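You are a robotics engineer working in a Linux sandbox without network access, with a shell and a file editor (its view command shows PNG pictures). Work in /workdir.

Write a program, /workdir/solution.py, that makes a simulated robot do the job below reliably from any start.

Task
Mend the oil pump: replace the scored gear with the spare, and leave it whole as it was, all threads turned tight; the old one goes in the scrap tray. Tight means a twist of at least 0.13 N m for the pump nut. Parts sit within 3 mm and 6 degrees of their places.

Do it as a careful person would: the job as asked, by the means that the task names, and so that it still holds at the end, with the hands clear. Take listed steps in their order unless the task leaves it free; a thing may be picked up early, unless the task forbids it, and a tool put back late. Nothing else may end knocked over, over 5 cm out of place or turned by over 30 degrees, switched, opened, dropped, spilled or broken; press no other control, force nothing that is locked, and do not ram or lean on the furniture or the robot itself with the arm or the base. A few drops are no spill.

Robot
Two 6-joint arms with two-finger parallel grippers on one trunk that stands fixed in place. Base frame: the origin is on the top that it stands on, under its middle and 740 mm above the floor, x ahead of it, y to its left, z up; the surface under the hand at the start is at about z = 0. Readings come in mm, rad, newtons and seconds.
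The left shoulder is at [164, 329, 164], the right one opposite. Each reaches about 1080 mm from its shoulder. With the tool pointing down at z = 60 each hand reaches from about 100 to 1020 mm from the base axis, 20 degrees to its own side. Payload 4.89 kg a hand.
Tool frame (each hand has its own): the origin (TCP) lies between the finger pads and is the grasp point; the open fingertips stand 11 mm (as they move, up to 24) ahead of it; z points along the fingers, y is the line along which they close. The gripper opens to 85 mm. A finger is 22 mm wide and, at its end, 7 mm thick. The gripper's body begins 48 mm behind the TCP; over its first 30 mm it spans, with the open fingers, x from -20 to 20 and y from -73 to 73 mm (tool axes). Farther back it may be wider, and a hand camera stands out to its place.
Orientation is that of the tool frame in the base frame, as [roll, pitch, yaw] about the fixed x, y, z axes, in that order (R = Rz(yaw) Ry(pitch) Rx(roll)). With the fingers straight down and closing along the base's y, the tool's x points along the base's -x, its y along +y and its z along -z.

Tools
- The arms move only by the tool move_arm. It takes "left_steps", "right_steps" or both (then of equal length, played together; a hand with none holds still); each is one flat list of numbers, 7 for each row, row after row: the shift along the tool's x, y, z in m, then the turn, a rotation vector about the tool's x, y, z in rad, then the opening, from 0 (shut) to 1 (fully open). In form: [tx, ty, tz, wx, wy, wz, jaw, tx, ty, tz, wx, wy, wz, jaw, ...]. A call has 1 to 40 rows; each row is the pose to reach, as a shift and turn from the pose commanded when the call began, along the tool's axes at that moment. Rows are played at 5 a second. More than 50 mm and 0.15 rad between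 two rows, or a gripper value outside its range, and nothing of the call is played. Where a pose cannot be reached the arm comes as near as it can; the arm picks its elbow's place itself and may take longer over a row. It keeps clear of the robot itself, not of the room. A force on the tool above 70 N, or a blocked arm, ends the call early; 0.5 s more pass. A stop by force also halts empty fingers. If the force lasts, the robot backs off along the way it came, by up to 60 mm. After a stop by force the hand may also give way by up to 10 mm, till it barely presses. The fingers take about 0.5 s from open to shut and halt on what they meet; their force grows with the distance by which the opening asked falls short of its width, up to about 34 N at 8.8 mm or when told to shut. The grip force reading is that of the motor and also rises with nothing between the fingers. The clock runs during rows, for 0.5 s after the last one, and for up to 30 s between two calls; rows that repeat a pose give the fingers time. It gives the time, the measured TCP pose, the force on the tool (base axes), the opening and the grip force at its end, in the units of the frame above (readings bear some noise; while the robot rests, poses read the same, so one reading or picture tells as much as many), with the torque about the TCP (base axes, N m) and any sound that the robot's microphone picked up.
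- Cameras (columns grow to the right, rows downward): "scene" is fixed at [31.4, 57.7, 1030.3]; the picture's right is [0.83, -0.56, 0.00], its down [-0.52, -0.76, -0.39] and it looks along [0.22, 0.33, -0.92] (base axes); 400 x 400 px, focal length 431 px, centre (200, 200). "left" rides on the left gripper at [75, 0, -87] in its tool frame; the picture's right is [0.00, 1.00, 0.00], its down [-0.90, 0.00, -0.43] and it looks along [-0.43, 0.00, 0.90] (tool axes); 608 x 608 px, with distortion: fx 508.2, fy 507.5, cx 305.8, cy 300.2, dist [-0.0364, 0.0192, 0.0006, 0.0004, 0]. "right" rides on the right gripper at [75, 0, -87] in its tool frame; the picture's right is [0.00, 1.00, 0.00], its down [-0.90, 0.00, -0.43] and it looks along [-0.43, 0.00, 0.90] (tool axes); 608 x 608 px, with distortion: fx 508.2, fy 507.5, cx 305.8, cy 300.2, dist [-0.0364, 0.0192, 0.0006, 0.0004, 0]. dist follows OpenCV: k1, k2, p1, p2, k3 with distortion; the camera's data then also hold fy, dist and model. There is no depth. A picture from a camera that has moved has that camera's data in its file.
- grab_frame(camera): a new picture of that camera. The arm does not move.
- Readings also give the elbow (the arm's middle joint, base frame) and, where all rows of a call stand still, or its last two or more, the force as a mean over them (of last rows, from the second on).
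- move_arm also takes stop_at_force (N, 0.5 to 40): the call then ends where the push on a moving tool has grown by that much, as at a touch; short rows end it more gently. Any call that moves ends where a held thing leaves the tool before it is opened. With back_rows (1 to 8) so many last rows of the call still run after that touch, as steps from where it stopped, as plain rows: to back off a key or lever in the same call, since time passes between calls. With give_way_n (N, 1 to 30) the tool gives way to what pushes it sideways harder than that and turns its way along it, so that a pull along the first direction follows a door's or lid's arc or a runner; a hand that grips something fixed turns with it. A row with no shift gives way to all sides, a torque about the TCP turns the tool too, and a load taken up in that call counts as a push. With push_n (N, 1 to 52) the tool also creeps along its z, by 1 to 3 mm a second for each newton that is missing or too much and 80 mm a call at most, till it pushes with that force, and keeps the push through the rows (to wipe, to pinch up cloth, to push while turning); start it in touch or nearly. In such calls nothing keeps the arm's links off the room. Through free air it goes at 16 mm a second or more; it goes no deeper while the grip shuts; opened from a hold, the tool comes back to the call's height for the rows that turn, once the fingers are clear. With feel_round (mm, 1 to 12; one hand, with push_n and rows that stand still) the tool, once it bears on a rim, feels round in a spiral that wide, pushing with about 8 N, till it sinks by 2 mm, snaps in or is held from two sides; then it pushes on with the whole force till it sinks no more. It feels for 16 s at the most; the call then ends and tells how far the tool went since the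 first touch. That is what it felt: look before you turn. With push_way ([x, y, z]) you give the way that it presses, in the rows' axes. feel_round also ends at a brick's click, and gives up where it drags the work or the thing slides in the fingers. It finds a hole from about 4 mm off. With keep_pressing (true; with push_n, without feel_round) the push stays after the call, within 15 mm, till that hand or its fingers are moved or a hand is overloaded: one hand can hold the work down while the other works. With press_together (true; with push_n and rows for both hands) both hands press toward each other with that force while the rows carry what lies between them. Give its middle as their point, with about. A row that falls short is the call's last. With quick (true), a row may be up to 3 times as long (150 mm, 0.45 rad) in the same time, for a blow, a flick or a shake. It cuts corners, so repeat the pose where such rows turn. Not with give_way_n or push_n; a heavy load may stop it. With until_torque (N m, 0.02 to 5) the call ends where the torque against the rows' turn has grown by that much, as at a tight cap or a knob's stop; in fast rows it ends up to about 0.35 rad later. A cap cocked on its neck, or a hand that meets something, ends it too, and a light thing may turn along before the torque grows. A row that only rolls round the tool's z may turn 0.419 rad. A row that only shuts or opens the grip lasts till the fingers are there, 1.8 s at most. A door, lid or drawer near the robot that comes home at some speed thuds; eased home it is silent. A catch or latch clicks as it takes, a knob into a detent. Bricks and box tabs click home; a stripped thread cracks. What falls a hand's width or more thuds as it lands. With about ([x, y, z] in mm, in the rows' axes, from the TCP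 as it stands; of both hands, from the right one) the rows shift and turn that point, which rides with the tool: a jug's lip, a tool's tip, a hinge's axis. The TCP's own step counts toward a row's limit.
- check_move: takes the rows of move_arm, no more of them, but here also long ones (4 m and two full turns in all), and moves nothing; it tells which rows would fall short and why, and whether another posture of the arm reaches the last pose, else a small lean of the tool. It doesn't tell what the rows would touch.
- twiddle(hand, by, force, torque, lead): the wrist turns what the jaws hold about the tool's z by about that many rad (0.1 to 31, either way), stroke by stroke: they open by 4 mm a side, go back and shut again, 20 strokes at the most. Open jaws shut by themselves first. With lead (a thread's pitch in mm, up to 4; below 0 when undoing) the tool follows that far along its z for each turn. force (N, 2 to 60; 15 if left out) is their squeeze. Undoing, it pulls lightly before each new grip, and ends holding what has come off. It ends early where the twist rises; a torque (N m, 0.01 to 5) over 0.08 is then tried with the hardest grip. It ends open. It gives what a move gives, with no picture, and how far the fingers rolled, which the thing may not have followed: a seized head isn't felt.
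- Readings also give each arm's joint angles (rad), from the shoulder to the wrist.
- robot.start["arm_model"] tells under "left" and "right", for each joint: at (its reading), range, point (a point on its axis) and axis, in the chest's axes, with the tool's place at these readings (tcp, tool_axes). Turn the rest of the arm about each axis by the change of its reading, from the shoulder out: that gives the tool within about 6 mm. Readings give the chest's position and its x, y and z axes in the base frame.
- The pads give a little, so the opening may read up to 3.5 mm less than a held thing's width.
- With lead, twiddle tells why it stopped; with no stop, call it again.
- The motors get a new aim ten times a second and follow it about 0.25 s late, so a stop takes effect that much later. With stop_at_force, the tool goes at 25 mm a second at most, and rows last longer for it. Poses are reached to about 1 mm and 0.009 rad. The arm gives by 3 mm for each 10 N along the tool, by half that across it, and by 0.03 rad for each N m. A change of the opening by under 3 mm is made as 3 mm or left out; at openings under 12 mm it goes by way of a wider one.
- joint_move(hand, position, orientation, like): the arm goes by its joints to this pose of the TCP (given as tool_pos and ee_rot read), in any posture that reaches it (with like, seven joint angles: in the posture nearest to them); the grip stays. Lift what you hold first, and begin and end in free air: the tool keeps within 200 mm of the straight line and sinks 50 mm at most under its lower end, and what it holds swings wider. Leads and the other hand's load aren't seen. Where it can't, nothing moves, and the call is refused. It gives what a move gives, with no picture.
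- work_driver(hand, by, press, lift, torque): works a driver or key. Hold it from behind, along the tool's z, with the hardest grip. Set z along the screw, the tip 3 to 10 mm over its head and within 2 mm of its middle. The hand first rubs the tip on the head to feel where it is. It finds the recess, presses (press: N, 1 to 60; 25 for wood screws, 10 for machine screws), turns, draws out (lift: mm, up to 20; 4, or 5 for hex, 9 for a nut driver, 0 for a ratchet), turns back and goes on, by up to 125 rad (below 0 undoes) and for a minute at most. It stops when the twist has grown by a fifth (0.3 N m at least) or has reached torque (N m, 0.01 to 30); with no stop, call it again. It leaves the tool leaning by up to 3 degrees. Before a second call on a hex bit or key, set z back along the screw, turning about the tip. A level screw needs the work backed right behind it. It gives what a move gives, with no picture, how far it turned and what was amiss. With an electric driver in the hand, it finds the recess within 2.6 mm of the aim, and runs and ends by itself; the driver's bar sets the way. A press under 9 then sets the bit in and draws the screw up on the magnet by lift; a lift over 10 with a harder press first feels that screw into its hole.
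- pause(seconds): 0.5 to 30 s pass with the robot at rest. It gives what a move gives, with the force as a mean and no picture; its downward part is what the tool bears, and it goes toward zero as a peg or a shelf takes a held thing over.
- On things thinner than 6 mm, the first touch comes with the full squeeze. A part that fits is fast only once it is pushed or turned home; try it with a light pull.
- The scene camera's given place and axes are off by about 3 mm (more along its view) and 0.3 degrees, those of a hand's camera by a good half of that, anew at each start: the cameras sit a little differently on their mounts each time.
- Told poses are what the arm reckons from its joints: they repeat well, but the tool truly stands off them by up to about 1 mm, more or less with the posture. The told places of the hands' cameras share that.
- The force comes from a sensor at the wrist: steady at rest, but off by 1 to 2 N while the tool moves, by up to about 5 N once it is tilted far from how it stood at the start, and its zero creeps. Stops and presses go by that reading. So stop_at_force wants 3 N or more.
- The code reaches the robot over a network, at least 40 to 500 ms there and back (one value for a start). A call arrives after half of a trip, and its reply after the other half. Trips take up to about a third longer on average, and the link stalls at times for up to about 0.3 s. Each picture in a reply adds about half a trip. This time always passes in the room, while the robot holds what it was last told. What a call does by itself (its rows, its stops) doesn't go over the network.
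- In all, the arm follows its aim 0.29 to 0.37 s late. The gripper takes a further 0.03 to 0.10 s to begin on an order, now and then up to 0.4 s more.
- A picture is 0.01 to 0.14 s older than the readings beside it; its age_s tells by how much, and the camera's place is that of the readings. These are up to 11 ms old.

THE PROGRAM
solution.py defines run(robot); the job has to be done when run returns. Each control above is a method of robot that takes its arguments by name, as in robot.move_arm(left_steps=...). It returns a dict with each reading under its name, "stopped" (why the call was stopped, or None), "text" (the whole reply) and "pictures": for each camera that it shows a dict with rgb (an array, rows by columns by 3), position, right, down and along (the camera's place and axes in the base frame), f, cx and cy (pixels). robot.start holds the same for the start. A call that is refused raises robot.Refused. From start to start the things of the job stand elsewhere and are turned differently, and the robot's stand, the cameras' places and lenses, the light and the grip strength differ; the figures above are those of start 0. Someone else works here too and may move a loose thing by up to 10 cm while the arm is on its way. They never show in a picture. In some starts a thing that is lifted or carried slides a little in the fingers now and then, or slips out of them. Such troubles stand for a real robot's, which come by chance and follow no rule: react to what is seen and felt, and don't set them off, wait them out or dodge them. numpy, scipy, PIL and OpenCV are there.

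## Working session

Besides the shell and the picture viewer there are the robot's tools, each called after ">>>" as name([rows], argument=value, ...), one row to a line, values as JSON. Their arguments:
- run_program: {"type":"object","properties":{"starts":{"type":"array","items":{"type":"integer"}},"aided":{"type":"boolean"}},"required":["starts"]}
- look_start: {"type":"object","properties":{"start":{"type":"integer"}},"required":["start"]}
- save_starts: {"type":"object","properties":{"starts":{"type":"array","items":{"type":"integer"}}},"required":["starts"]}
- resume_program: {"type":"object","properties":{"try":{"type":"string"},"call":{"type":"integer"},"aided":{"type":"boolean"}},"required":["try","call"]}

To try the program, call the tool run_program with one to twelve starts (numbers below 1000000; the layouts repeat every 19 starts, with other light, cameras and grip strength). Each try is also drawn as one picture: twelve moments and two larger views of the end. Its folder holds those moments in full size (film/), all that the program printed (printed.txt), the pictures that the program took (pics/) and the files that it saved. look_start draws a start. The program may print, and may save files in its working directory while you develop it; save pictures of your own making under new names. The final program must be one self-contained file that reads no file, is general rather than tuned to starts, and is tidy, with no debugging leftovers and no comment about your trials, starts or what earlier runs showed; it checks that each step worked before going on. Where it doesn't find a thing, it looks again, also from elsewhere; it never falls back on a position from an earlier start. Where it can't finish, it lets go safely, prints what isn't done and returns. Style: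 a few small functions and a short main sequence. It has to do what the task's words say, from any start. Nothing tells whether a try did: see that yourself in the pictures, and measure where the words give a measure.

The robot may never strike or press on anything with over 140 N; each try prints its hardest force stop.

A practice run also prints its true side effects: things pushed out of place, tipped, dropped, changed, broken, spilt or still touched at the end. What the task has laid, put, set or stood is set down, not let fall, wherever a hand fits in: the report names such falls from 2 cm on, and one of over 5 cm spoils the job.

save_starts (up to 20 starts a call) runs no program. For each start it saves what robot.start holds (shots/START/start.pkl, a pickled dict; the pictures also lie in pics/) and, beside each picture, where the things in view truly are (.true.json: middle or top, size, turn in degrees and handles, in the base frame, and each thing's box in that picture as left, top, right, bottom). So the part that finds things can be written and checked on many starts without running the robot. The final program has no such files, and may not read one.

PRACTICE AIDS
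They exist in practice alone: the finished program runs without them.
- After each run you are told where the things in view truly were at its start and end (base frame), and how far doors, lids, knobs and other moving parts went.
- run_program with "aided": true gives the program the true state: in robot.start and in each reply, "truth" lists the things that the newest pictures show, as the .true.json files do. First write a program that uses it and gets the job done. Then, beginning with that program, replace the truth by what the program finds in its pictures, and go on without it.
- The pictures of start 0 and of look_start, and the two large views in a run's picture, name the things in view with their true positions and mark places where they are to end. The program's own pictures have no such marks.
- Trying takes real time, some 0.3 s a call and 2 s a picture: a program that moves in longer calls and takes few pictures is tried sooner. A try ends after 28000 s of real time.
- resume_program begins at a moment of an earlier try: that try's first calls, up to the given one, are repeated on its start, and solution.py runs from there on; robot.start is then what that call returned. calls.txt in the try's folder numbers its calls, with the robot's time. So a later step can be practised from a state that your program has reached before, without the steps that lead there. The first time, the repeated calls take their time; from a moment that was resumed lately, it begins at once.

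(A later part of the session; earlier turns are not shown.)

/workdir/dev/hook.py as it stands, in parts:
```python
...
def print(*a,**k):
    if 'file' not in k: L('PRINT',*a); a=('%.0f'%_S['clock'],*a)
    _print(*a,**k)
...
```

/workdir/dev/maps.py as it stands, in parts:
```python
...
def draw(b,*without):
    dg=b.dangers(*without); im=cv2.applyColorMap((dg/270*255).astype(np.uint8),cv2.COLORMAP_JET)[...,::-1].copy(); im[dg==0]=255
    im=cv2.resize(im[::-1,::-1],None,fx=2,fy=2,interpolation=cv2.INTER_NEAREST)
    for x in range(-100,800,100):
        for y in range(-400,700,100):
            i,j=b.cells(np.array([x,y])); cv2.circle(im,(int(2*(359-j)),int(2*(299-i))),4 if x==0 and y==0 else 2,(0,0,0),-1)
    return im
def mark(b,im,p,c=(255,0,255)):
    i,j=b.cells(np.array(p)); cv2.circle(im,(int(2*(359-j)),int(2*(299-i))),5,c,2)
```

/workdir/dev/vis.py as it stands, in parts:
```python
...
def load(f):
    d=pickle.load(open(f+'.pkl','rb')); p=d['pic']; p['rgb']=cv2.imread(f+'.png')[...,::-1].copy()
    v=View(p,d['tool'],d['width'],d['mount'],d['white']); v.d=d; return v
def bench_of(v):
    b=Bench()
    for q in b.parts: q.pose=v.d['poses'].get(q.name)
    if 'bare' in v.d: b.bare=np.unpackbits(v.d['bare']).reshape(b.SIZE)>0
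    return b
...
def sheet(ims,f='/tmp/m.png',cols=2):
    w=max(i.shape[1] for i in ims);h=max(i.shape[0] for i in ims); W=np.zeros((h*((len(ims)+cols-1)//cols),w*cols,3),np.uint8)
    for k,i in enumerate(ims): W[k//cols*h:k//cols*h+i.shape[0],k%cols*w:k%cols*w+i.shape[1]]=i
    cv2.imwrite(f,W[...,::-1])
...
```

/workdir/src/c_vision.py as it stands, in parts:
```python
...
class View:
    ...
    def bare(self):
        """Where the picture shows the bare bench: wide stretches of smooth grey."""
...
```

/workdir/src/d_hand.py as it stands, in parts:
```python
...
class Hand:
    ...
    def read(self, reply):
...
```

```bash
cd /workdir; cat src/g_steps.py; cat dev/hook.py; cat dev/maps.py dev/vis.py dev/key.sh dev/log.sh dev/build.sh; cat dev/e23.py
```

```text
# ---------------------------------------------------------------- the steps of the job

TIGHT = 0.22
STROKE, ROLL = 5 * FLAT, 0.39
TRIES = 8


def closed_pump(pose):
    return [(BODY, pose), (PLATE, pose @ shift(z=PLATE_Z))]


def spot_pump(bench, views):
    """The pose of the closed pump in the survey's pictures."""
    roominess, best = bench.roominess(330), (0.33, None)
    for view in views:
        for _, plate in search(view, PLATE, GREY, bench.plate.rests(PLATE_Z, [0]),
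                               lambda pose, slack: slack or roominess[bench.cells(place_of(pose))] > 0.4, 2):
            pose = plate @ shift(z=-PLATE_Z)
            pose = fit(views, closed_pump(pose), (3, 3, 0, 0, 0, 0.05))[0] @ pose
            score = np.mean([other.agreement(*thing, GREY, closed_pump(pose)[:1])
                             for other in views for thing in closed_pump(pose)])
            best = max(best, (score, pose), key=score_of)
    return best[1]


def locate_pump(worker):
    """Find the pump, and from all round it learn how the camera sits on the hand."""
    hand, bench = worker.hand, worker.bench
    for stances in SURVEYS:
        views = worker.survey(stances)
        pose = spot_pump(bench, views)
        if pose is not None:
            break
    else:
        raise Failed("the pump is nowhere to be seen")
    bench.body.pose = pose
    close = [worker.look_from(np.r_[pose[:2, 3], 160, yaw, 0, 0]) for yaw in (-PI / 2, 0, PI / 2, PI)]
    motion, mount = fit(views + close, closed_pump(pose), (3, 3, 0, 0, 0, 0.03), loose_mount=True,
                        reaches=(12, 8, 6, 4, 3, 2, 2))
    bench.body.pose, hand.mount = motion @ pose, hand.mount @ mount
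    bench.plate.pose = bench.seat(0, PLATE_Z)
    if min(view.agreement(PLATE, bench.plate.pose, GREY) for view in close) < 0.33:
        raise Failed("the pump does not look as it should")
    bench.ports.pose = bench.seat(0, 25) @ turn(x=PI / 2) @ shift(z=-48)
    for nut, x in zip(bench.nuts, (-STUD_X, STUD_X)):
        nut.pose = bench.seat(x, NUT_Z)


def roll_nut(hand, way, **stops):
    """One stroke with the held nut, along its thread: up for way 1, down for way -1."""
    roll = hand.mid_yaw + way * 2.75 - hand.aim[3]
    return hand.go(hand.aim + roll * (YAW + Z * PITCH / (2 * PI)), swing=ROLL, **stops)


def regrip_nut(worker, way):
    hand, nut = worker.hand, worker.hand.held
    nut.pose = hand.pose @ hand.grip
    hand.let_go(11)
    hand.go(hand.aim - way * STROKE * YAW, swing=ROLL)
    worker.take_hold(nut, nut.width)


def is_on_thread(hand):
    """Pull lightly at the held nut."""
    rest, height, push = hand.aim, hand.stance[2], hand.push
    hand.go(rest + 3 * Z, rest + 3 * Z)
    caught = hand.stance[2] - height < 1.5 or push - hand.push > 4
    if caught:
        hand.go(rest)
    return caught


def unscrew(worker, nut):
    nut.pose = upright(nut.pose)
    worker.pick(nut)
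    for _ in range(14):
        if not is_on_thread(worker.hand):
            return
        roll_nut(worker.hand, 1)
        if not is_on_thread(worker.hand):
            return
        regrip_nut(worker, 1)
    raise Failed(f"the {nut.name} does not come off")


def take(worker, part):
    """Get a part that was just found into the hand, upright and free to be lifted."""
    if part.shape is NUT and any(is_at(part.pose, worker.bench.seat(x, NUT_Z), 4, 14) for x in (-STUD_X, STUD_X)):
        return unscrew(worker, part)
    for _ in range(4):
        if tilt(part.pose) < 0.01:
            with suppress(OutOfReach):
                return worker.pick(part)
        worker.rearrange(part)
    raise Failed(f"the {part.name} does not stand up")


def set_aside(worker, part):
    """Take a part off the pump and stand it on the bench."""
    worker.survey(SURVEYS[0][:1])
    worker.find(part)
    if part.pose[2, 3] > 1 or tilt(part.pose) > 0.01:
        take(worker, part)
        if part.pose[2, 3] > 1:
            return worker.set_down()
        worker.release()


def tell_gears(worker):
    """See which of the two gears in the open pump is the scored one, by its rust."""
    bench = worker.bench
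    worker.hand.jaw = OPEN
    view = worker.look_from(np.r_[place_of(bench.seat(0, 150)), wrap(heading(bench.body.pose) - 0.8, PI) + 0.8, 0, 0])
    seats = [bench.seat(x, GEAR_Z) for x in (-SHAFT_X, SHAFT_X)]
    shaft_end = np.c_[polygon(3.5, 16, 0, 0, 0), np.full(16, GEAR.height)]
    rust = [view.at(view.tinted(RUST), apply(seat, shaft_end)).mean() for seat in seats]
    if np.ptp(rust) < 0.4:
        raise Failed("neither gear looks scored")
    bench.drive.pose, bench.scored.pose = (seats[k] for k in np.argsort(rust))


def is_in_tray(bench):
    inside = apply(inv(bench.tray.pose), bench.scored.middle())
    return np.abs(inside[:2]).max() < 48 and inside[2] < 40


def places_in(tray):
    """Poses of a gear on the tray's floor: upright, or leaning toward the arm for a far reach."""
    x, y = tray.pose[:2, 3] - BASES["right"]
    floor = shift(*tray.pose[:2, 3], 3.6) @ turn(z=np.arctan2(y, x))
    return [floor @ shift(out) @ turn(y=lean) @ turn(z=yaw) for out, lean in ((-15, 0), (10, -0.5)) for yaw in YAWS]


def scrap(worker):
    """Take the scored gear out and stand it in the tray."""
    bench = worker.bench
    worker.find(bench.tray)
    worker.find(bench.scored)
    if not is_in_tray(bench):
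        take(worker, bench.scored)
        worker.put(places_in(bench.tray))
        worker.release()
        worker.find(bench.tray)
        worker.find(bench.scored)
    if not is_in_tray(bench):
        raise Failed("the scored gear is not in the tray")


def meshing_pose(worker):
    """The pose in the empty pocket in which a gear meshes with the drive gear, with a little play."""
    bench, drive = worker.bench, worker.bench.drive
    side = np.sign(apply(inv(bench.body.pose), place_of(drive.pose))[0])
    worker.hand.jaw = OPEN
    view = worker.look_from(np.r_[place_of(drive.pose)[:2], 150, wrap(heading(bench.body.pose) - 0.8, PI) + 0.8, 0, 0])
    score, pose = max((worker.settle(drive, [view], spin, (0.5, 0.5, 0.3, 0, 0, 0.05), (4, 3, 2))
                       for spin in drive.spins(drive.pose)), key=score_of)
    if score < 0.25:
        raise Failed("the drive gear's teeth cannot be made out")
    drive.pose = pose
    return bench.seat(-side * (SHAFT_X + 0.5), GEAR_Z) @ turn(z=TOOTH / 2 - heading(inv(bench.body.pose) @ pose))


def insert(worker, part, seat, turns):
    """Bring a part that was just found into its seat, trying a little differently where it catches."""
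    take(worker, part)
    worker.hand.sighted = worker.sight_grip(worker.hand.grip)
    for x, y, angle in [(0, 0, 0), (0.9, 0, 0.08), (-0.9, 0, -0.08), (0, 0.9, 0.16), (0, -0.9, -0.16)]:
        goal = seat @ shift(x, y) @ turn(z=angle * (part.shape is GEAR))
        if worker.put([goal @ turn(z=other) for other in turns], exact=True) < 2.5:
            worker.release()
            return worker.find(part)
    raise Failed(f"the {part.name} does not go into its seat")


def refit(worker, part, seat, turns):
    """See to it that a part sits in its seat."""
    worker.find(part)
    if not is_at(part.pose, seat, 2, 2):
        insert(worker, part, seat, turns)
    if not is_at(part.pose, seat, 2, 2):
        raise Failed(f"the {part.name} is not in its seat")


def fit_spare(worker):
    refit(worker, worker.bench.spare, meshing_pose(worker), np.arange(10) * TOOTH)


def fit_plate(worker):
    refit(worker, worker.bench.plate, worker.bench.seat(0, PLATE_Z), [0, PI])


def run_down(worker, nut):
    """Turn a nut down its stud, and then tight; tells whether the torque was reached."""
    hand = worker.hand
    nut.pose = upright(nut.pose)
    worker.pick(nut)
    for _ in range(12):
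        if roll_nut(hand, -1, until_torque=0.12) or (hand.pose @ hand.grip)[2, 3] < NUT_Z + 1.8:
            break
        regrip_nut(worker, -1)
    nut.pose = hand.pose @ hand.grip
    for _ in range(3):
        hand.twiddle(by=12, lead=PITCH, force=30, torque=TIGHT)
        if hand.stopped:
            break
    tight = "torque asked for" in hand.stopped
    hand.go(hand.aim + 50 * Z)
    return tight


def fasten(worker, nut, x):
    """Put a nut on its stud and turn it tight."""
    seat = worker.bench.seat(x, NUT_Z)
    worker.find(nut)
    if not is_at(nut.pose, seat, 2.5, 12):
        insert(worker, nut, seat @ shift(z=THREAD_Z - NUT_Z), YAWS)
    if not is_at(nut.pose, seat, 2.5, 12):
        raise Failed(f"the {nut.name} is not on its stud")
    tight = run_down(worker, nut)
    worker.find(nut)
    if not (tight and is_at(nut.pose, seat, 2.5, 2)):
        raise Failed(f"the {nut.name} is not tight")


def recover(worker):
    """After a mishap: set down what is still held, or let it go where it rests, and lift the hand clear."""
    hand = worker.hand
    if hand.held:
        with suppress(Failed):
            worker.set_down()
    with suppress(Failed):
        if hand.held:
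            hand.go(np.r_[hand.aim[:2], 20, hand.aim[3:]], step=3, stop_at_force=5)
    with suppress(Failed):
        if hand.jaw < hand.width - 2:
            hand.let_go()
        hand.go(raised(hand.aim, 170))


def attempt(worker, step, *arguments):
    """Do a step, starting it again from a fresh look whenever it fails."""
    worker.chosen, worker.searched = [], []
    for _ in range(TRIES):
        worker.shunned = list(worker.chosen)
        try:
            step(worker, *arguments)
            return True
        except (Failed, ValueError) as trouble:
            print("Trouble:", trouble)
            recover(worker)
    return False


def run(robot):
    with suppress(Failed):
        park(Hand(robot, "left"))
    worker = Worker(robot)
    first, second = worker.bench.nuts
    steps = [("find the pump", locate_pump),
             ("take off the first nut", set_aside, first),
             ("take off the second nut", set_aside, second),
             ("take off the end plate", set_aside, worker.bench.plate),
             ("tell which gear is scored", tell_gears),
             ("put the scored gear in the scrap tray", scrap),
             ("fit the spare gear", fit_spare),
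             ("put the end plate back", fit_plate),
             ("tighten the first nut", fasten, first, -STUD_X),
             ("tighten the second nut", fasten, second, STUD_X)]
    while steps and attempt(worker, *steps[0][1:]):
        steps.pop(0)
    with suppress(Failed):
        worker.hand.go(raised(worker.hand.aim, 320))
    print("Not done: " + "; ".join(step[0] for step in steps) if steps else "The pump is mended.")


# ======== development hook (not part of the final program)
import pickle, time as _time, traceback, os
_log=open('log.txt','w'); _S={'clock':0,'n':0,'truth':[],'calls':0}
def L(*a): print('%6.1f #%d'%(_S['clock'],_S['calls']),*a,file=_log,flush=True)
def P(p): return 'None' if p is None else '(%.1f %.1f %.1f|%.1f %.1f)'%(*p[:3,3],np.degrees(heading(p)),np.degrees(tilt(p)))
def F(v,n=1): return '('+' '.join(f'{x:.{n}f}' for x in v)+')'
def TR(part,pose):
    if pose is None: return ''
    m=middle_of(part.shape,pose); ts=[t for t in _S['truth'] or [] if 'centre' in t]
    if not ts: return ''
    t=min(ts,key=lambda t:norm(np.array(t['centre'])-m)+(0 if part.name.split()[-1][:4] in t['name'] or part.name[:5] in t['name'] else 30))
    return 'T %s %s yaw %s tilt %s d=%s'%(t['name'],F(t['centre'],0),t.get('yaw'),t.get('tilt'),F(m-t['centre']))
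class _Robot:
    def __init__(s,r): s.r=r; s.start=r.start; s.Refused=r.Refused
    def __getattr__(s,name):
        def f(**kw):
            r=getattr(s.r,name)(**kw); _S['calls']+=1
            _S['clock']=r.get('clock',_S['clock'])
            if name=='grab_frame': _S['truth']=r.get('truth'); _S['pic']=r['pictures'][kw['camera']]
            elif name=='check_move':
                if 'short' in r['text']: L('      check',r['text'][:170])
            else:
                extra=[l[:200] for l in r['text'].split('\n') if not l.startswith(('clock','left_','right_','chest','right joints allow','left joints allow','stopped'))]
                o={k:v for k,v in kw.items() if 'steps' not in k}
                L('      ',name[:4],len(kw.get('right_steps',[]))//7,o or '',F(r['right_tool_pos']),'y%.2f'%(r['right_joint angles'][0]-r['right_joint angles'][6]),'w',r['right_gripper_width'],'F',F(r['right_force']),'Tz',r['right_wrist_torque'][2],(r['stopped'] or '')[:110],*extra)
            return r
        return f
def _wrap(owner,name,after):
    f=getattr(owner,name) if owner else globals()[name]
    def g(*a,**k):
        t=_time.process_time(); r=f(*a,**k); after(r,_time.process_time()-t,*a); return r
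    g.__name__=name
    setattr(owner,name,g) if owner else globals().__setitem__(name,g)
_go=Hand.go
def _go2(h,*way,**k):
    r=_go(h,*way,**k)
    if k.get('step')==2: L('    lateral error',F((h.stance-way[-1])[:2]))
    return r
Hand.go=_go2
def _look(v,dt,h):
    _S['n']+=1; n='v%03d'%_S['n']; p=dict(_S['pic']); cv2.imwrite(n+'.png',p.pop('rgb')[...,::-1]); v.n=n
    pickle.dump(dict(pic=p,tool=h.pose,width=h.width,mount=h.mount,white=h.white,truth=_S['truth'],grip=h.grip,held=h.held and h.held.name,poses={q.name:q.pose for q in _S['w'].bench.parts},bare=np.packbits(_S['w'].bench.bare)),open(n+'.pkl','wb')); L('    look',n)
_wrap(Hand,'look',_look)
_wrap(Worker,'__init__',lambda r,dt,w,_:_S.__setitem__('w',w))
_wrap(Worker,'settle',lambda r,dt,w,part,views,*a:L('    settle',part.name,len(views),'%.2f'%r[0],P(r[1])))
_wrap(Worker,'inspect',lambda r,dt,w,part,g:L('  INSPECT',part.name,r,P(part.pose),TR(part,part.pose),'cpu %.1f'%dt))
_wrap(Worker,'is_upended',lambda r,dt,w,*a:L('    upended',r))
_wrap(Worker,'candidates',lambda r,dt,w,part,*a:L('  CAND',part.name,*map(P,r),'cpu %.1f'%dt))
_wrap(Worker,'pick',lambda r,dt,w,part,*a:L('  PICK',part.name,P(part.pose),TR(part,part.pose),'w',w.hand.width))
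_wrap(Worker,'put',lambda r,dt,w,*a:L('  PUT',P(w.hand.held.pose),'short %.1f'%r))
_wrap(Worker,'choose',lambda r,dt,w,part,o,*a:L('    choose',len(o),F(r[1],2),'w',o[r[0]][1],'cost %.1f'%o[r[0]][2],'cpu %.1f'%dt))
_wrap(Worker,'sight_grip',lambda r,dt,w,g:L('  SIGHT',F(middle_of(w.hand.held.shape,r)-middle_of(w.hand.held.shape,g)),F(np.degrees(Rotation.from_matrix((r@inv(g))[:3,:3]).as_rotvec()))))
_cg=Worker.check_grip
def _check(w):
    h=w.hand; old=h.grip; r=_cg(w); d=h.grip@inv(old); part=h.held
    L('  GRIP',part.name,'moved',F(middle_of(part.shape,h.grip)-middle_of(part.shape,old)),F(np.degrees(Rotation.from_matrix(d[:3,:3]).as_rotvec())),TR(part,h.pose@h.grip)); return r
Worker.check_grip=_check
_wrap(None,'locate_pump',lambda r,dt,w:L('PUMP',P(w.bench.body.pose),F(w.hand.mount[:3,3])))
_at=attempt
def attempt(w,step,*a):
    L('STEP',step.__name__,*[getattr(x,'name',x) for x in a]); return _at(w,step,*a)
_print=print
def print(*a,**k):
    if 'file' not in k: L('PRINT',*a); a=('%.0f'%_S['clock'],*a)
    _print(*a,**k)
_run=run
def run(robot):
    try: _run(_Robot(robot))
    except Exception: print(traceback.format_exc()[-900:])
exec(open('/workdir/dev/vis.py').read())
import re
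def rebuild(run,t):
    d='/workdir/runs/'+run+'/'; b=None; group=[]; groups=[]; last=None
    for l in open(d+'log.txt'):
        if not re.match(r' *[\d.]+ #',l): continue
        if float(l.split()[0])>t: break
        m=re.search(r'look (v\d+)',l)
        if m:
            last=m.group(1); tool=pickle.load(open(d+last+'.pkl','rb'))['tool']
            if tool[2,3]>300: group.append(last)
            elif group: groups.append(group); group=[]
        if ('CAND' in l or 'STEP' in l) and group: groups.append(group); group=[]
    b=bench_of(load(d+last))
    for g in groups: b.note_bare([load(d+n) for n in g])
    return b
def draw(b,*without):
    dg=b.dangers(*without); im=cv2.applyColorMap((dg/270*255).astype(np.uint8),cv2.COLORMAP_JET)[...,::-1].copy(); im[dg==0]=255
    im=cv2.resize(im[::-1,::-1],None,fx=2,fy=2,interpolation=cv2.INTER_NEAREST)
    for x in range(-100,800,100):
        for y in range(-400,700,100):
            i,j=b.cells(np.array([x,y])); cv2.circle(im,(int(2*(359-j)),int(2*(299-i))),4 if x==0 and y==0 else 2,(0,0,0),-1)
    return im
def mark(b,im,p,c=(255,0,255)):
    i,j=b.cells(np.array(p)); cv2.circle(im,(int(2*(359-j)),int(2*(299-i))),5,c,2)
import pickle,sys,time,glob
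for f_ in sorted(glob.glob('/workdir/src/[a-z]_*.py')): exec(open(f_).read())
def load(f):
    d=pickle.load(open(f+'.pkl','rb')); p=d['pic']; p['rgb']=cv2.imread(f+'.png')[...,::-1].copy()
    v=View(p,d['tool'],d['width'],d['mount'],d['white']); v.d=d; return v
def bench_of(v):
    b=Bench()
    for q in b.parts: q.pose=v.d['poses'].get(q.name)
    if 'bare' in v.d: b.bare=np.unpackbits(v.d['bare']).reshape(b.SIZE)>0
    return b
def overlay(view,things,box=None,sc=3,others=(),pad=12):
    im=np.clip(view.image*1.2,0,255).astype(np.uint8); im[view.open==0,2]=110
    pts=np.vstack([view.edges(sh,po,[*things,*others])[1] for sh,po in things]) if things else np.zeros((0,2))
    if box is None: lo=np.maximum(pts.min(0)-pad,0).astype(int); hi=np.minimum(pts.max(0)+pad,607).astype(int)
    else: lo,hi=np.array(box[:2]),np.array(box[2:])
    im=cv2.resize(im[lo[1]:hi[1],lo[0]:hi[0]],None,fx=sc,fy=sc,interpolation=cv2.INTER_CUBIC)
    for u in (pts-lo+0.5)*sc-0.5: cv2.circle(im,(int(round(u[0])),int(round(u[1]))),1,(255,0,0),-1)
    return im
def sheet(ims,f='/tmp/m.png',cols=2):
    w=max(i.shape[1] for i in ims);h=max(i.shape[0] for i in ims); W=np.zeros((h*((len(ims)+cols-1)//cols),w*cols,3),np.uint8)
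    for k,i in enumerate(ims): W[k//cols*h:k//cols*h+i.shape[0],k%cols*w:k%cols*w+i.shape[1]]=i
    cv2.imwrite(f,W[...,::-1])
def P(p): return '(%.1f %.1f %.1f|%.1f %.1f)'%(*p[:3,3],np.degrees(heading(p)),np.degrees(np.arccos(np.clip(p[2,2],-1,1))))
#!/bin/bash
# usage: key.sh run [from] [to]
awk -v a=${2:-0} -v b=${3:-1e9} '$1>=a && $1<=b' /workdir/runs/$1/log.txt | grep -E "STEP|INSPECT|CAND|PICK|PUT|PRINT|GRIP.*moved \((-?0\.[1-9]|-?[1-9])|heard|limit" | sed -E 's/ +/ /g; s/ Tz [-0-9.]+//; s/ cpu [0-9.]+//; s/stopped in row/st/; s/\(right hand\): //; s/; the commanded pose is now the measured one//' | cut -c1-165
#!/bin/bash
# usage: log.sh run from to
awk -v a=$2 -v b=$3 '$1>=a && $1<=b' /workdir/runs/$1/log.txt | grep -vE "settle .* 1 |settle .* 2 (-|0\.[012])|lateral|look v|SIGHT" | sed -E 's/ +/ /g; s/ Tz [-0-9.]+//; s/stopped in row/st/; s/\(right hand\): //; s/the force on the tool changed by as much as was asked.*/touch/; s/; the commanded pose is now the measured one//' | cut -c1-${4:-170}
#!/bin/bash
cd /workdir; cat src/[a-z]_*.py > solution.py
[ "$1" = final ] || cat dev/hook.py $@ >> solution.py
python3 -c "exec(open('/workdir/solution.py').read().split('# ======== dev')[0])" && wc -l solution.py

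# stress test: the hook opens the fingers during some carries
_rng={}
_go3=Hand.go
def _dropping(h,*way,**k):
    if not _rng: _rng['r']=np.random.default_rng(int(abs(sum(h.robot.start['right_joint angles']))*1e5)+SEED); _rng['n']={}
    r=_rng['r']
    if h.held and k.get('step')==15 and _rng['n'].get(h.held.name,0)<LIMIT.get(h.held.name,1) and r.random()<CHANCE.get(h.held.name,.4):
        rows=rows_along([h.aim,*way],15,0.14)
        if len(rows)>3:
            n=r.integers(2,min(len(rows),39)); part=h.held; _rng['n'][part.name]=_rng['n'].get(part.name,0)+1
            st=h.rows(rows[:n+1]); v=st['right_steps']; v[-1]=v[-8]=min(h.width+14,85)/85
            h.read(h.robot.move_arm(**st)); h.aim=h.stance; h.held=None; h.jaw=h.width
            print('INJECTED drop of',part.name,'at',P(h.pose@h.grip)); raise Failed(f"the {part.name} slipped out of the fingers")
    return _go3(h,*way,**k)
Hand.go=_dropping
SEED=1
LIMIT={'spare gear':1,'scored gear':1,'end plate':2}
CHANCE={'spare gear':.9,'scored gear':.6,'end plate':.5,'first nut':.3,'second nut':.3}
```

```bash
cd /workdir; ls runs | tail -15; dev/key.sh 032_start5 1000 1420; dev/log.sh 032_start5 1270 1330 200
```

```text
029_start42
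030_start42
031_start31
032_start10
032_start12
032_start13
032_start16
032_start20
032_start21
032_start22
032_start25
032_start26
032_start4
032_start5
032_start9
1027.9 #468 INSPECT spare gear False None
1061.7 #473 INSPECT spare gear False None
1102.9 #483 CAND spare gear (253.5 68.4 106.8|74.7 123.8) (175.2 258.2 18.7|180.0 90.0) (427.3 52.0 4.7|-77.4 51.6)
1137.6 #488 INSPECT spare gear False None
1172.0 #493 INSPECT spare gear False None
1200.1 #498 INSPECT spare gear False None
1236.1 #508 CAND spare gear (234.0 176.3 4.7|-167.4 51.6) (645.2 51.6 37.8|-45.3 123.8) (205.5 67.2 -0.0|24.0 0.0)
1271.0 #513 INSPECT spare gear False None
1305.1 #515 move 18 (634.7 43.6 162.7) y1.01 w 82.4 F (-4.0 -1.8 4.1) st 18 the force on the tool passed its limit at 100 N (the readings are from after t stops so f
1305.1 #515 PRINT Trouble: the arm was st 18 the force on the tool passed its limit at 100 N (the readings are from after the stop)
1321.5 #528 CAND spare gear (289.5 86.8 0.0|24.0 0.0) (213.5 29.5 -0.0|12.0 0.0) (285.7 29.4 -0.0|12.0 0.0)
1331.3 #533 INSPECT spare gear False None
1365.1 #538 INSPECT spare gear False None
1399.0 #543 INSPECT spare gear False None
1271.0 #512 move 4 (190.9 195.6 120.2) y1.03 w 85.3 F (-0.2 -0.8 0.4) 
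1271.0 #513 INSPECT spare gear False None cpu 28.6
1271.0 #514 choose 33 (621.90 57.81 120.00 1.03 -0.00 0.00) w 85.0 cost 0.0 cpu 0.1
1305.1 #515 move 18 (634.7 43.6 162.7) y1.01 w 82.4 F (-4.0 -1.8 4.1) st 18 the force on the tool passed its limit at 100 N (the readings are from after t stops so far: 1, the hardest at 100 N
1305.1 #515 PRINT Trouble: the arm was st 18 the force on the tool passed its limit at 100 N (the readings are from after the stop)
1306.1 #516 move 1 (633.1 43.0 169.9) y1.01 w 85.3 F (-4.8 -1.2 2.1) stops so far: 1, the hardest at 100 N
1309.5 #517 move 13 (246.1 119.5 154.5) y1.58 w 85.3 F (-0.2 -1.7 1.2) stops so far: 1, the hardest at 100 N
1311.3 #519 move 2 (246.4 119.5 154.5) y1.58 w 85.3 F (0.0 -1.7 1.2) stops so far: 1, the hardest at 100 N
1315.6 #521 move 17 (291.2 160.9 419.8) y0.05 w 85.3 F (0.3 -0.4 0.0) stops so far: 1, the hardest at 100 N
1318.0 #524 move 6 (319.9 9.4 360.2) y0.05 w 85.3 F (0.0 1.0 1.5) stops so far: 1, the hardest at 100 N
1321.5 #527 move 12 (329.7 299.9 349.5) y-1.35 w 85.3 F (-0.1 -1.0 0.5) stops so far: 1, the hardest at 100 N
1321.5 #528 CAND spare gear (289.5 86.8 0.0|24.0 0.0) (213.5 29.5 -0.0|12.0 0.0) (285.7 29.4 -0.0|12.0 0.0) cpu 2.8
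1321.5 #529 choose 33 (289.53 86.80 120.00 0.51 -0.00 0.00) w 85.0 cost 0.0 cpu 0.1
1329.5 #530 move 19 (301.4 64.7 121.7) y0.51 w 85.3 F (-0.6 0.2 1.6) stops so far: 1, the hardest at 100 N
```

```bash
cd /workdir; cat > /tmp/a.py <<'E'
exec(open('/workdir/dev/maps.py').read())
d='/workdir/runs/032_start5/'
vs=[load(d+n) for n in ('v104','v105','v106')]
b=bench_of(load(d+'v107'))
ims=[]
for v in vs:
    im=np.clip(v.image*1.2,0,255).astype(np.uint8); m=v.bare(); im[m,1]=np.minimum(im[m,1].astype(int)+60,255); ims.append(im)
im=draw(b); mark(b,im,(645,52)); ims.append(im)
sheet(ims)
print([ (t['name'],t.get('centre'),t.get('size')) for t in vs[0].d['truth']])
E
OMP_NUM_THREADS=1 python3 /tmp/a.py
```

```text
[('drive gear', [250.0, 121.0, 52.0], [39.0, 38.0, 72.0]), ('spare', [376.0, 221.0, 22.0], [39.0, 38.0, 58.0]), ('pump end plate', [354.0, -6.0, 11.0], [150.0, 56.0, 22.0]), ('pump nut', [64.0, 132.0, 8.0], [21.0, 21.0, 15.0]), ('pump nut', [106.0, 34.0, 8.0], [21.0, 21.0, 15.0]), ('leaflet', [489.0, -325.0, 133.0], [420.0, 193.0, 265.0]), ('leaflet', [525.0, 211.0, 133.0], [420.0, 193.0, 265.0]), ('starter motor', [849.0, -61.0, 182.0], [215.0, 132.0, 85.0])]
```

View /tmp/m.png

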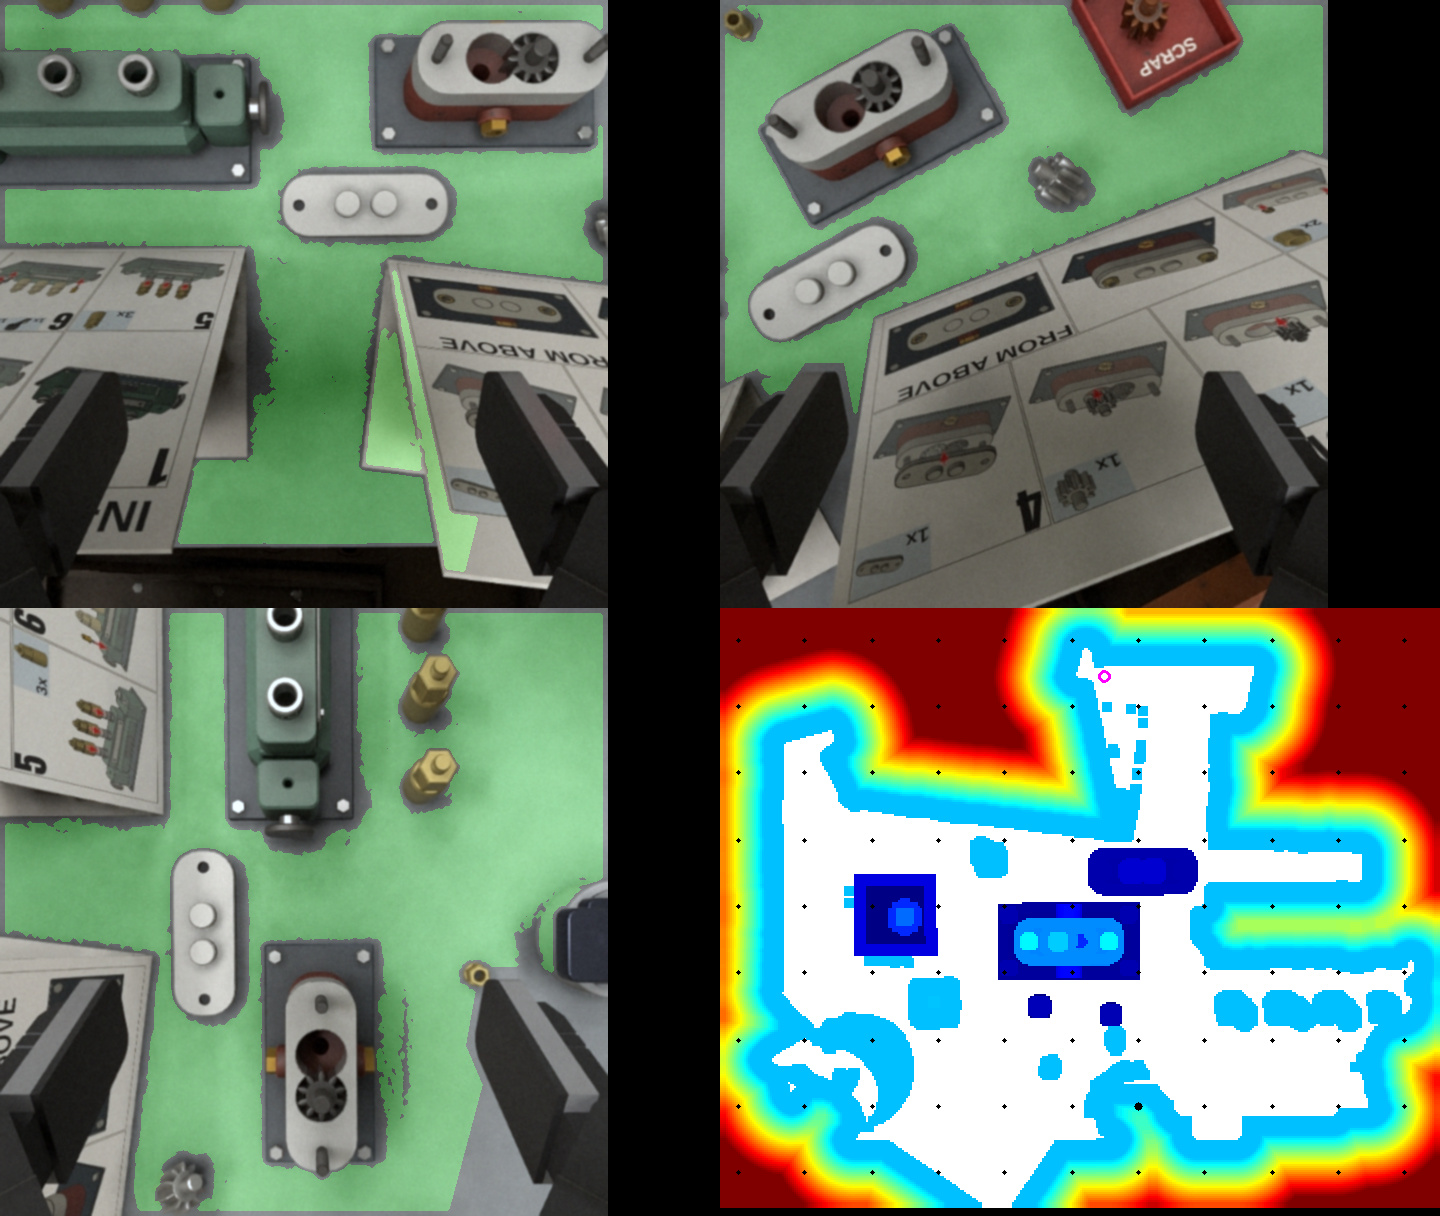

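```bash
cd /workdir; dev/key.sh 032_start5 800 1030; dev/key.sh 032_start5 1400 2600 | cut -c1-150; grep -n "look v" runs/032_start5/log.txt | awk '{print $2,$5}' | tr '\n' ' ' | cut -c1-2500
```

```text
 801.3 #416 INSPECT spare gear False None
 841.6 #426 CAND spare gear (348.6 95.7 18.7|180.0 90.0) (230.9 108.7 87.7|-0.0 90.0) (226.9 155.0 106.8|-150.3 123.8)
 878.4 #431 INSPECT spare gear True (344.2 93.9 20.5|173.0 89.2) T spare (349 123 19) yaw 175.0 tilt 90 d=(-2.4 -0.2 1.9)
 904.9 #437 PICK spare gear (344.5 94.7 20.5|172.6 89.2) T spare (349 123 19) yaw 175.0 tilt 90 d=(-1.9 0.5 1.9) w 13.9
 911.1 #440 PRINT INJECTED drop of spare gear at (329.5 197.0 32.9|50.0 24.0)
 911.1 #440 PRINT Trouble: the spare gear slipped out of the fingers
 921.3 #448 INSPECT spare gear False (344.5 94.7 20.5|172.6 89.2) T spare (376 221 22) yaw -172.0 tilt 124 d=(-28.9 -97.5 -1.1)
 957.2 #458 CAND spare gear (261.8 120.9 73.7|132.6 51.6) (216.3 65.2 87.7|180.0 90.0) (231.0 112.0 69.0|18.0 0.0)
 994.0 #463 INSPECT spare gear False None
1027.9 #468 INSPECT spare gear False None
1439.3 #553 CAND spare gear (342.0 197.6 18.7|120.0 90.0) (215.9 181.7 87.7|-0.0 90.0)
1476.0 #558 INSPECT spare gear True (341.6 195.5 20.8|-51.1 89.9) T spare (366 213 19) yaw 130.0 tilt 91 d=(-1.7 0.5 1.9)
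1488.5 #564 PICK spare gear (341.3 195.3 20.8|-51.2 89.9) T spare (366 213 19) yaw 130.0 tilt 91 d=(-2.0 0.3 1.9) w 39.1
1495.6 #569 PUT (354.2 109.3 21.1|-0.6 90.1) short 2.4
1502.0 #576 INSPECT spare gear True (353.4 110.0 19.4|179.2 89.8) T spare (355 139 19) yaw 180.0 tilt 90 d=(-1.6 0.0 0.6)
1518.4 #583 PICK spare gear (353.4 109.5 19.4|179.3 89.8) T spare (355 139 19) yaw 180.0 tilt 90 d=(-1.6 -0.5 0.6) w 39.1
1535.3 #589 PUT (150.0 -29.1 -0.3|-42.4 0.7) short -0.4
1544.2 #596 INSPECT spare gear True (149.1 -29.7 0.0|-42.2 0.0) T spare (151 -29 29) yaw -43.0 tilt 0 d=(-1.9 -0.7 -0.0)
1552.9 #602 PICK spare gear (149.4 -29.7 -0.0|-42.3 0.0) T spare (151 -29 29) yaw -43.0 tilt 0 d=(-1.6 -0.7 -0.0) w 13.9
1570.1 #610 PUT (248.9 88.8 30.2|0.9 0.1) short 0.4
1577.2 #617 INSPECT spare gear True (248.0 88.0 30.5|0.7 0.0) T spare (250 89 59) yaw 1.0 tilt 0 d=(-2.0 -1.0 0.5)
1577.2 #617 STEP fit_plate
1582.0 #622 INSPECT end plate True (353.1 -5.3 0.0|90.4 0.0) T pump end plate (354 -6 11) yaw 90.0 tilt 0 d=(-0.9 0.7 -0.2)
1591.0 #628 PICK end plate (353.0 -5.5 0.0|90.3 0.0) T pump end plate (354 -6 11) yaw 90.0 tilt 0 d=(-1.0 0.5 -0.2) w 56.0
1605.7 #636 PUT (248.8 105.2 70.5|89.9 0.0) short -0.5
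1612.4 #643 INSPECT end plate True (248.2 105.1 70.7|90.0 0.0) T pump end plate (250 105 81) yaw 90.0 tilt 0 d=(-1.8 0.1 0.6)
1612.4 #643 STEP fasten first nut -60.0
1617.1 #648 INSPECT first nut True (104.3 34.1 0.0|-110.7 0.0) T pump nut (106 34 8) yaw 8.0 tilt 0 d=(-1.7 0.1 -0.5)
1620.0 #651 PRINT Trouble: the first nut is no longer where it was
1625.7 #657 INSPECT first nut False (104.3 34.1 0.0|-110.7 0.0) T pump nut (106 34 8) yaw 8.0 tilt 0 d=(-1.7 0.1 -0.5)
1646.7 #667 CAND first nut (104.3 33.6 -0.0|6.0 0.0) (62.9 131.4 -0.0|24.0 0.0) (130.3 -166.1 0.0|6.0 0.0)
1657.0 #672 INSPECT first nut False None
1671.4 #677 INSPECT first nut True (62.7 132.3 0.0|23.5 0.0) T pump nut (64 132 8) yaw -157.0 tilt 0 d=(-1.3 0.3 -0.5)
1680.2 #683 PICK first nut (62.2 132.3 0.0|23.5 0.0) T pump nut (64 132 8) yaw -157.0 tilt 0 d=(-1.8 0.3 -0.5) w 16.8
1692.3 #691 PUT (249.1 44.5 91.6|30.4 0.2) short -0.2
1698.7 #698 INSPECT first nut True (248.8 45.0 92.0|29.8 0.0) T pump nut (250 45 99) yaw -150.0 tilt 0 d=(-1.2 0.0 0.5)
1707.3 #704 PICK first nut (248.7 44.9 92.0|29.9 0.0) T pump nut (250 45 99) yaw -150.0 tilt 0 d=(-1.3 -0.1 0.5) w 16.8
1811.2 #736 INSPECT first nut True (248.6 45.1 82.9|-159.1 0.0) T pump nut (250 45 90) yaw -159.0 tilt 0 d=(-1.4 0.1 0.4)
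1811.2 #736 STEP fasten second nut 60.0
1815.6 #741 INSPECT second nut False (150.2 149.3 0.2|-0.2 0.2) T pump nut (106 34 8) yaw 8.0 tilt 0 d=(44.2 115.3 -0.3)
1826.8 #751 CAND second nut (104.4 33.5 0.0|6.0 0.0) (130.1 -165.4 -0.0|6.0 0.0) (130.7 -252.9 -0.0|18.0 0.0)
1837.5 #756 INSPECT second nut False None
1852.9 #761 INSPECT second nut False None
1870.0 #779 INSPECT second nut False None
1889.6 #789 CAND second nut (134.4 -315.5 -0.0|-24.0 0.0) (133.4 -139.8 -0.0|-30.0 0.0) (105.3 33.5 0.0|12.0 0.0)
1900.6 #807 INSPECT second nut False None
1914.2 #812 INSPECT second nut False None
1926.1 #817 INSPECT second nut False None
1948.8 #827 CAND second nut (135.1 -246.7 -0.0|18.0 0.0) (204.6 57.8 10.5|60.0 98.5) (135.5 -159.0 -0.0|-24.0 0.0)
1956.9 #832 INSPECT second nut False None
1974.4 #837 INSPECT second nut False None
1985.3 #842 INSPECT second nut False None
1985.3 #842 PRINT Trouble: the second nut is nowhere to be seen
2000.7 #848 INSPECT second nut False (150.2 149.3 0.2|-0.2 0.2) T pump nut (106 34 8) yaw 8.0 tilt 0 d=(44.2 115.3 -0.3)
2011.7 #858 CAND second nut (171.2 272.8 10.5|-90.0 98.5) (138.9 272.2 10.5|-90.0 98.5) (171.4 335.4 10.5|90.0 98.5)
2022.2 #863 INSPECT second nut False None
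2035.5 #868 INSPECT second nut False None
2055.3 #887 INSPECT second nut False None
2078.0 #897 CAND second nut (134.3 -315.9 -0.0|-24.0 0.0) (289.3 129.5 92.6|-0.0 98.5) (105.0 33.3 0.0|12.0 0.0)
2090.3 #917 INSPECT second nut False None
2103.0 #922 INSPECT second nut False None
2116.6 #927 INSPECT second nut True (104.2 33.6 0.0|9.6 0.0) T pump nut (106 34 8) yaw 8.0 tilt 0 d=(-1.8 -0.4 -0.5)
2130.9 #930 PRINT Trouble: the second nut is no longer where it was
2137.4 #936 INSPECT second nut False (104.2 33.6 0.0|9.6 0.0) T pump nut (106 34 8) yaw 8.0 tilt 0 d=(-1.8 -0.4 -0.5)
2157.6 #946 CAND second nut (104.4 33.8 0.0|6.0 0.0) (206.4 94.5 92.6|180.0 98.5) (171.3 335.6 10.5|90.0 98.5)
2167.3 #951 INSPECT second nut False None
2181.4 #956 INSPECT second nut False None
2196.6 #963 INSPECT second nut False None
2218.3 #973 CAND second nut (133.0 -228.5 -0.0|0.0 0.0) (133.7 -315.5 -0.0|-6.0 0.0) (288.8 129.8 92.6|-0.0 98.5)
2227.1 #979 INSPECT second nut False None
2244.1 #1001 INSPECT second nut False None
2257.6 #1006 INSPECT second nut False None
2279.0 #1016 CAND second nut (243.8 39.5 92.6|60.0 98.5) (255.8 50.0 92.6|-120.0 98.5) (204.1 58.4 10.5|60.0 98.5)
2287.5 #1021 INSPECT second nut False None
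2304.4 #1026 INSPECT second nut False None
2322.9 #1031 INSPECT second nut False None
2322.9 #1031 PRINT Trouble: the second nut is nowhere to be seen
2336.0 #1037 INSPECT second nut True (104.5 33.9 0.0|8.9 0.0) T pump nut (106 34 8) yaw 8.0 tilt 0 d=(-1.5 -0.1 -0.5)
2347.7 #1043 PICK second nut (104.5 33.7 0.0|8.8 0.0) T pump nut (106 34 8) yaw 8.0 tilt 0 d=(-1.5 -0.3 -0.5) w 16.8
2355.0 #1048 GRIP second nut moved (0.7 1.0 -0.3) (0.0 -0.1 0.1) T pump nut (249 164 123) yaw -152.0 tilt 1 d=(-1.3 0.7 -0.3)
2361.1 #1051 PUT (248.2 165.3 91.9|-151.5 0.3) short 0.1
2367.5 #1058 INSPECT second nut True (248.5 164.9 92.5|-151.6 0.0) T pump nut (250 165 99) yaw -152.0 tilt 0 d=(-1.5 -0.1 1.0)
2376.1 #1064 PICK second nut (248.4 164.8 92.5|-151.7 0.0) T pump nut (250 165 99) yaw -152.0 tilt 0 d=(-1.6 -0.2 1.0) w 17.1
2479.3 #1096 INSPECT second nut True (248.6 164.9 83.4|77.8 0.0) T pump nut (250 165 90) yaw -162.0 tilt 0 d=(-1.4 -0.1 0.9)
2481.4 #1097 PRINT The pump is mended.
10.3 v001 12.6 v002 16.2 v003 24.4 v004 28.2 v005 32.0 v006 35.8 v007 45.2 v008 48.3 v009 50.1 v010 53.2 v011 178.5 v012 181.5 v013 183.3 v014 196.8 v015 220.6 v016 223.7 v017 225.5 v018 228.6 v019 359.0 v020 362.1 v021 363.9 v022 367.7 v023 386.1 v024 388.7 v025 390.6 v026 412.8 v027 415.1 v028 418.7 v029 432.4 v030 434.2 v031 438.1 v032 451.2 v033 453.0 v034 473.5 v035 486.4 v036 488.4 v037 492.4 v038 505.7 v039 507.5 v040 514.5 v041 534.4 v042 537.6 v043 539.5 v044 561.6 v045 563.9 v046 567.5 v047 581.4 v048 583.2 v049 604.4 v050 633.4 v051 635.2 v052 639.1 v053 649.8 v054 655.6 v055 658.0 v056 661.5 v057 667.8 v058 669.6 v059 673.4 v060 675.2 v061 678.6 v062 703.1 v063 704.9 v064 707.3 v065 709.1 v066 712.0 v067 718.2 v068 720.5 v069 724.1 v070 732.1 v071 733.9 v072 764.5 v073 766.3 v074 799.4 v075 801.3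 v076 835.6 v077 837.9 v078 841.6 v079 876.6 v080 878.4 v081 898.8 v082 916.7 v083 919.4 v084 921.3 v085 951.3 v086 953.7 v087 957.2 v088 992.1 v089 994.0 v090 #466  #468  #471  #473  #477  #480  #483  #486  #488  #491  #493  #496  #498  #502  #505  #508  #511  #513  #518  #522  #525  #528  #531  #533  #536  #538  #541  #543  #547  #550  #553  #556  #558  #561  #574  #576  #580  #594  #596  #599  #603  #607  #615  #617  #620  #622  #625  #629  #633  #641  #643  #646  #648  #651  #655  #657  #661  #664  #667  #670  #672  #675  #677  #680  #684  #688  #696  #698  #701  #734  #736  #739  #741  #745  #748  #751  #754  #756  #759  #761  #777  #779  #783  #786  #789  #805  #807  #810  #812  #815  #817  #821  #824  #827  #830  #832  #835  #837  #840  #842  #846  #848  #852  #855  #858  #861  #863  #866  #868  #885  #887  #891  #894  #897  #915  #917  #920  #922  #925  #927  #930  #934  #936  #940  #943  #946  #949  #951  #954  #956  #961  #963  #967  #970  #973  #977  #979  #999  #1001  #1004  #1006  #1010  #1013  #1016  #1019  #1021  #1024  #1026  #1029  #1031  #1035  #1037  #1040  #1044  #1048  #1056  #1058  #1061  #1094  #1096  
```

```bash
cd /workdir; cat dev/t19.py; cat dev/insp.py; cat dev/t20.py | head -50; cat dev/t21.py | head -50; nproc
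```

```text
exec(open('/workdir/dev/insp.py').read().split("if __name__")[0])
exec(open('/workdir/dev/t12.py').read().split("if __name__")[0].split("import re")[1])
_s=W.settle; sc=[]
def s2(w,p,v,*a):
    r=_s(w,p,v,*a)
    if len(v)==2: sc.append((round(float(r[0]),2),P(r[1])))
    return r
W.settle=s2
for a in sys.argv[1:]:
    run,t=a.split(':'); vs,name,pose,l,_=inspection(run,float(t)); b=bench_of(vs[0]); part=[p for p in b.parts if p.name==name][0]
    guess=part.pose if part.pose is not None else pose if pose is not None else shift(*(vs[0].tool+vs[1].tool)[:2,3]/2)
    sc.clear(); t0=time.process_time(); r=W(b).recognise(part,vs,guess)
    print(a,name,None if r is None else P(r),'cpu %.1f'%(time.process_time()-t0),sorted(sc)[::-1][:3],[(t.get('centre'),t.get('tilt')) for t in vs[1].d['truth'] or [] if name.split()[-1][:4] in t['name'] or name[:5] in t['name']],flush=True)
# usage: insp.py run:time ...   shows the inspection's pictures with the fitted pose
exec(open('/workdir/dev/vis.py').read())
import re
def inspection(run,t):
    d='/workdir/runs/'+run+'/'; looks=[]; lines=open(d+'log.txt').read().split('\n'); sc=[]
    for i,l in enumerate(lines):
        m=re.search(r'look (v\d+)',l)
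        if m: looks.append(m.group(1)); sc=[]
        if 'settle' in l and re.search(r' 2 [-\d.]+ \(',l): sc.append(l.split('settle')[1])
        m=re.search(r'INSPECT (.*?) (True|False)',l)
        if m and float(l.split()[0])>=t-0.1:
            vs=[load(d+n) for n in looks[-2:]]
            nxt='v%03d'%(int(looks[-1][1:])+1)
            try: pose=pickle.load(open(d+nxt+'.pkl','rb'))['poses'][m.group(1)]
            except Exception: pose=None
            return vs,m.group(1),pose if m.group(2)=='True' else None,l,sc
if __name__=='__main__':
    ims=[]
    for a in sys.argv[1:]:
        run,t=a.split(':'); vs,name,pose,l,sc=inspection(run,float(t)); b=bench_of(vs[0]); part=[p for p in b.parts if p.name==name][0]
        print(re.sub(' +',' ',l)[:170]); print('  ',sorted(sc,key=lambda s:-float(re.search(r' 2 ([-\d.]+)',s).group(1)))[:3])
        print('  ',[(t['name'],t.get('centre'),t.get('tilt'),t.get('yaw')) for t in vs[1].d['truth'] or [] if name.split()[-1][:4] in t['name'] or name[:5] in t['name']])
        ims.append(overlay(vs[1],[(part.shape,pose)] if pose is not None else [],box=(0,0,608,608),sc=1,others=b.things(part)))
    sheet(ims,cols=3)
exec(open('/workdir/dev/t12.py').read().split("if __name__")[0])
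def ratio(v,pose):
    z=12 if pose[2,2]>0 else 0
    def shade(xs):
        px=v.project(apply(pose,[(x+a,b,z) for x in xs for a,b in polygon(4,8,0,0,0)])).round().astype(int).clip(0,607)
        return v.image[px[:,1],px[:,0]].mean()
    return shade((-16,16))/shade((-42,42))
out=[]
for d,looks,name,ok,p,t in cases('02[013]*'):
    if name=='end plate' and ok=='True':
        try: pose=pickle.load(open(d+'v%03d.pkl'%(int(looks[-1][1:])+1),'rb'))['poses'][name]
        except: continue
        if pose is None: continue
        vs=[load(d+n) for n in looks]
        out.append((round(float(np.mean([ratio(v,pose) for v in vs])),2),d.split('/')[-2],t,round(pose[2,3])))
out.sort(); print(len(out)); print(out[:16]); print(out[-3:])
exec(open('/workdir/dev/vis.py').read())
import re
def body(h,b):
    return Shape([prism(rounded(200.4, 100.4, 0), 0, h), prism(rounded(150, 56, 24), h, PLATE_Z)]
             + [lathe([(6.2, h), (6.2, b)], 6, x, y) for x in (-90, 90) for y in (-40, 40)]
             + [lathe([(5, PLATE_Z), (5, STUD_Z - 1.3), (3.8, STUD_Z)], x=x) for x in (-STUD_X, STUD_X)],
             [lathe([(radius, low), (radius, high)], x=x) for x in (-SHAFT_X, SHAFT_X)
              for radius, low, high in ((20.5, 45, PLATE_Z), (7.2, 28, 45))], spacing=3.0)
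for h,b in ((5.8,11.5),(7,12.5),(8,13),(8,14)):
    B=body(h,b); res=[]
    for run in ('021_start19','021_start20','021_start22','021_start24','021_start27','023_start14'):
        vs=[load('runs/%s/v%03d'%(run,n)) for n in range(1,8)]
        pose=pickle.load(open('runs/%s/v008.pkl'%run,'rb'))['poses']['pump']
        things=[(B,pose),(PLATE,pose@shift(z=PLATE_Z))]
        m,mount=fit(vs,things,(3,3,0,0,0,0.03),loose_mount=True,reaches=(12,8,6,4,3,2,2))
        things=[(s,m@p) for s,p in things]
        gaps=[]
        for v in vs:
            pts,pix,nor,w=v.match(*things[0],things,3); g=((v.project(pts)-pix)*nor).sum(1); gaps.append(np.abs(g)[(w>0.3)&(pts[:,2]<16)])
        t=[t for v in vs for t in v.d['truth'] if 'plate' in t['name']][0]['centre']
        res.append([np.mean([v.agreement(*things[0],GREY,things) for v in vs]),np.mean([v.agreement(*things[1],GREY,things) for v in vs]),np.concatenate(gaps).mean(),*((m@pose)[:2,3]-t[:2]),*mount[:3,3]])
    print(h,b,np.round(np.mean(res,0),3),flush=True)
2
```

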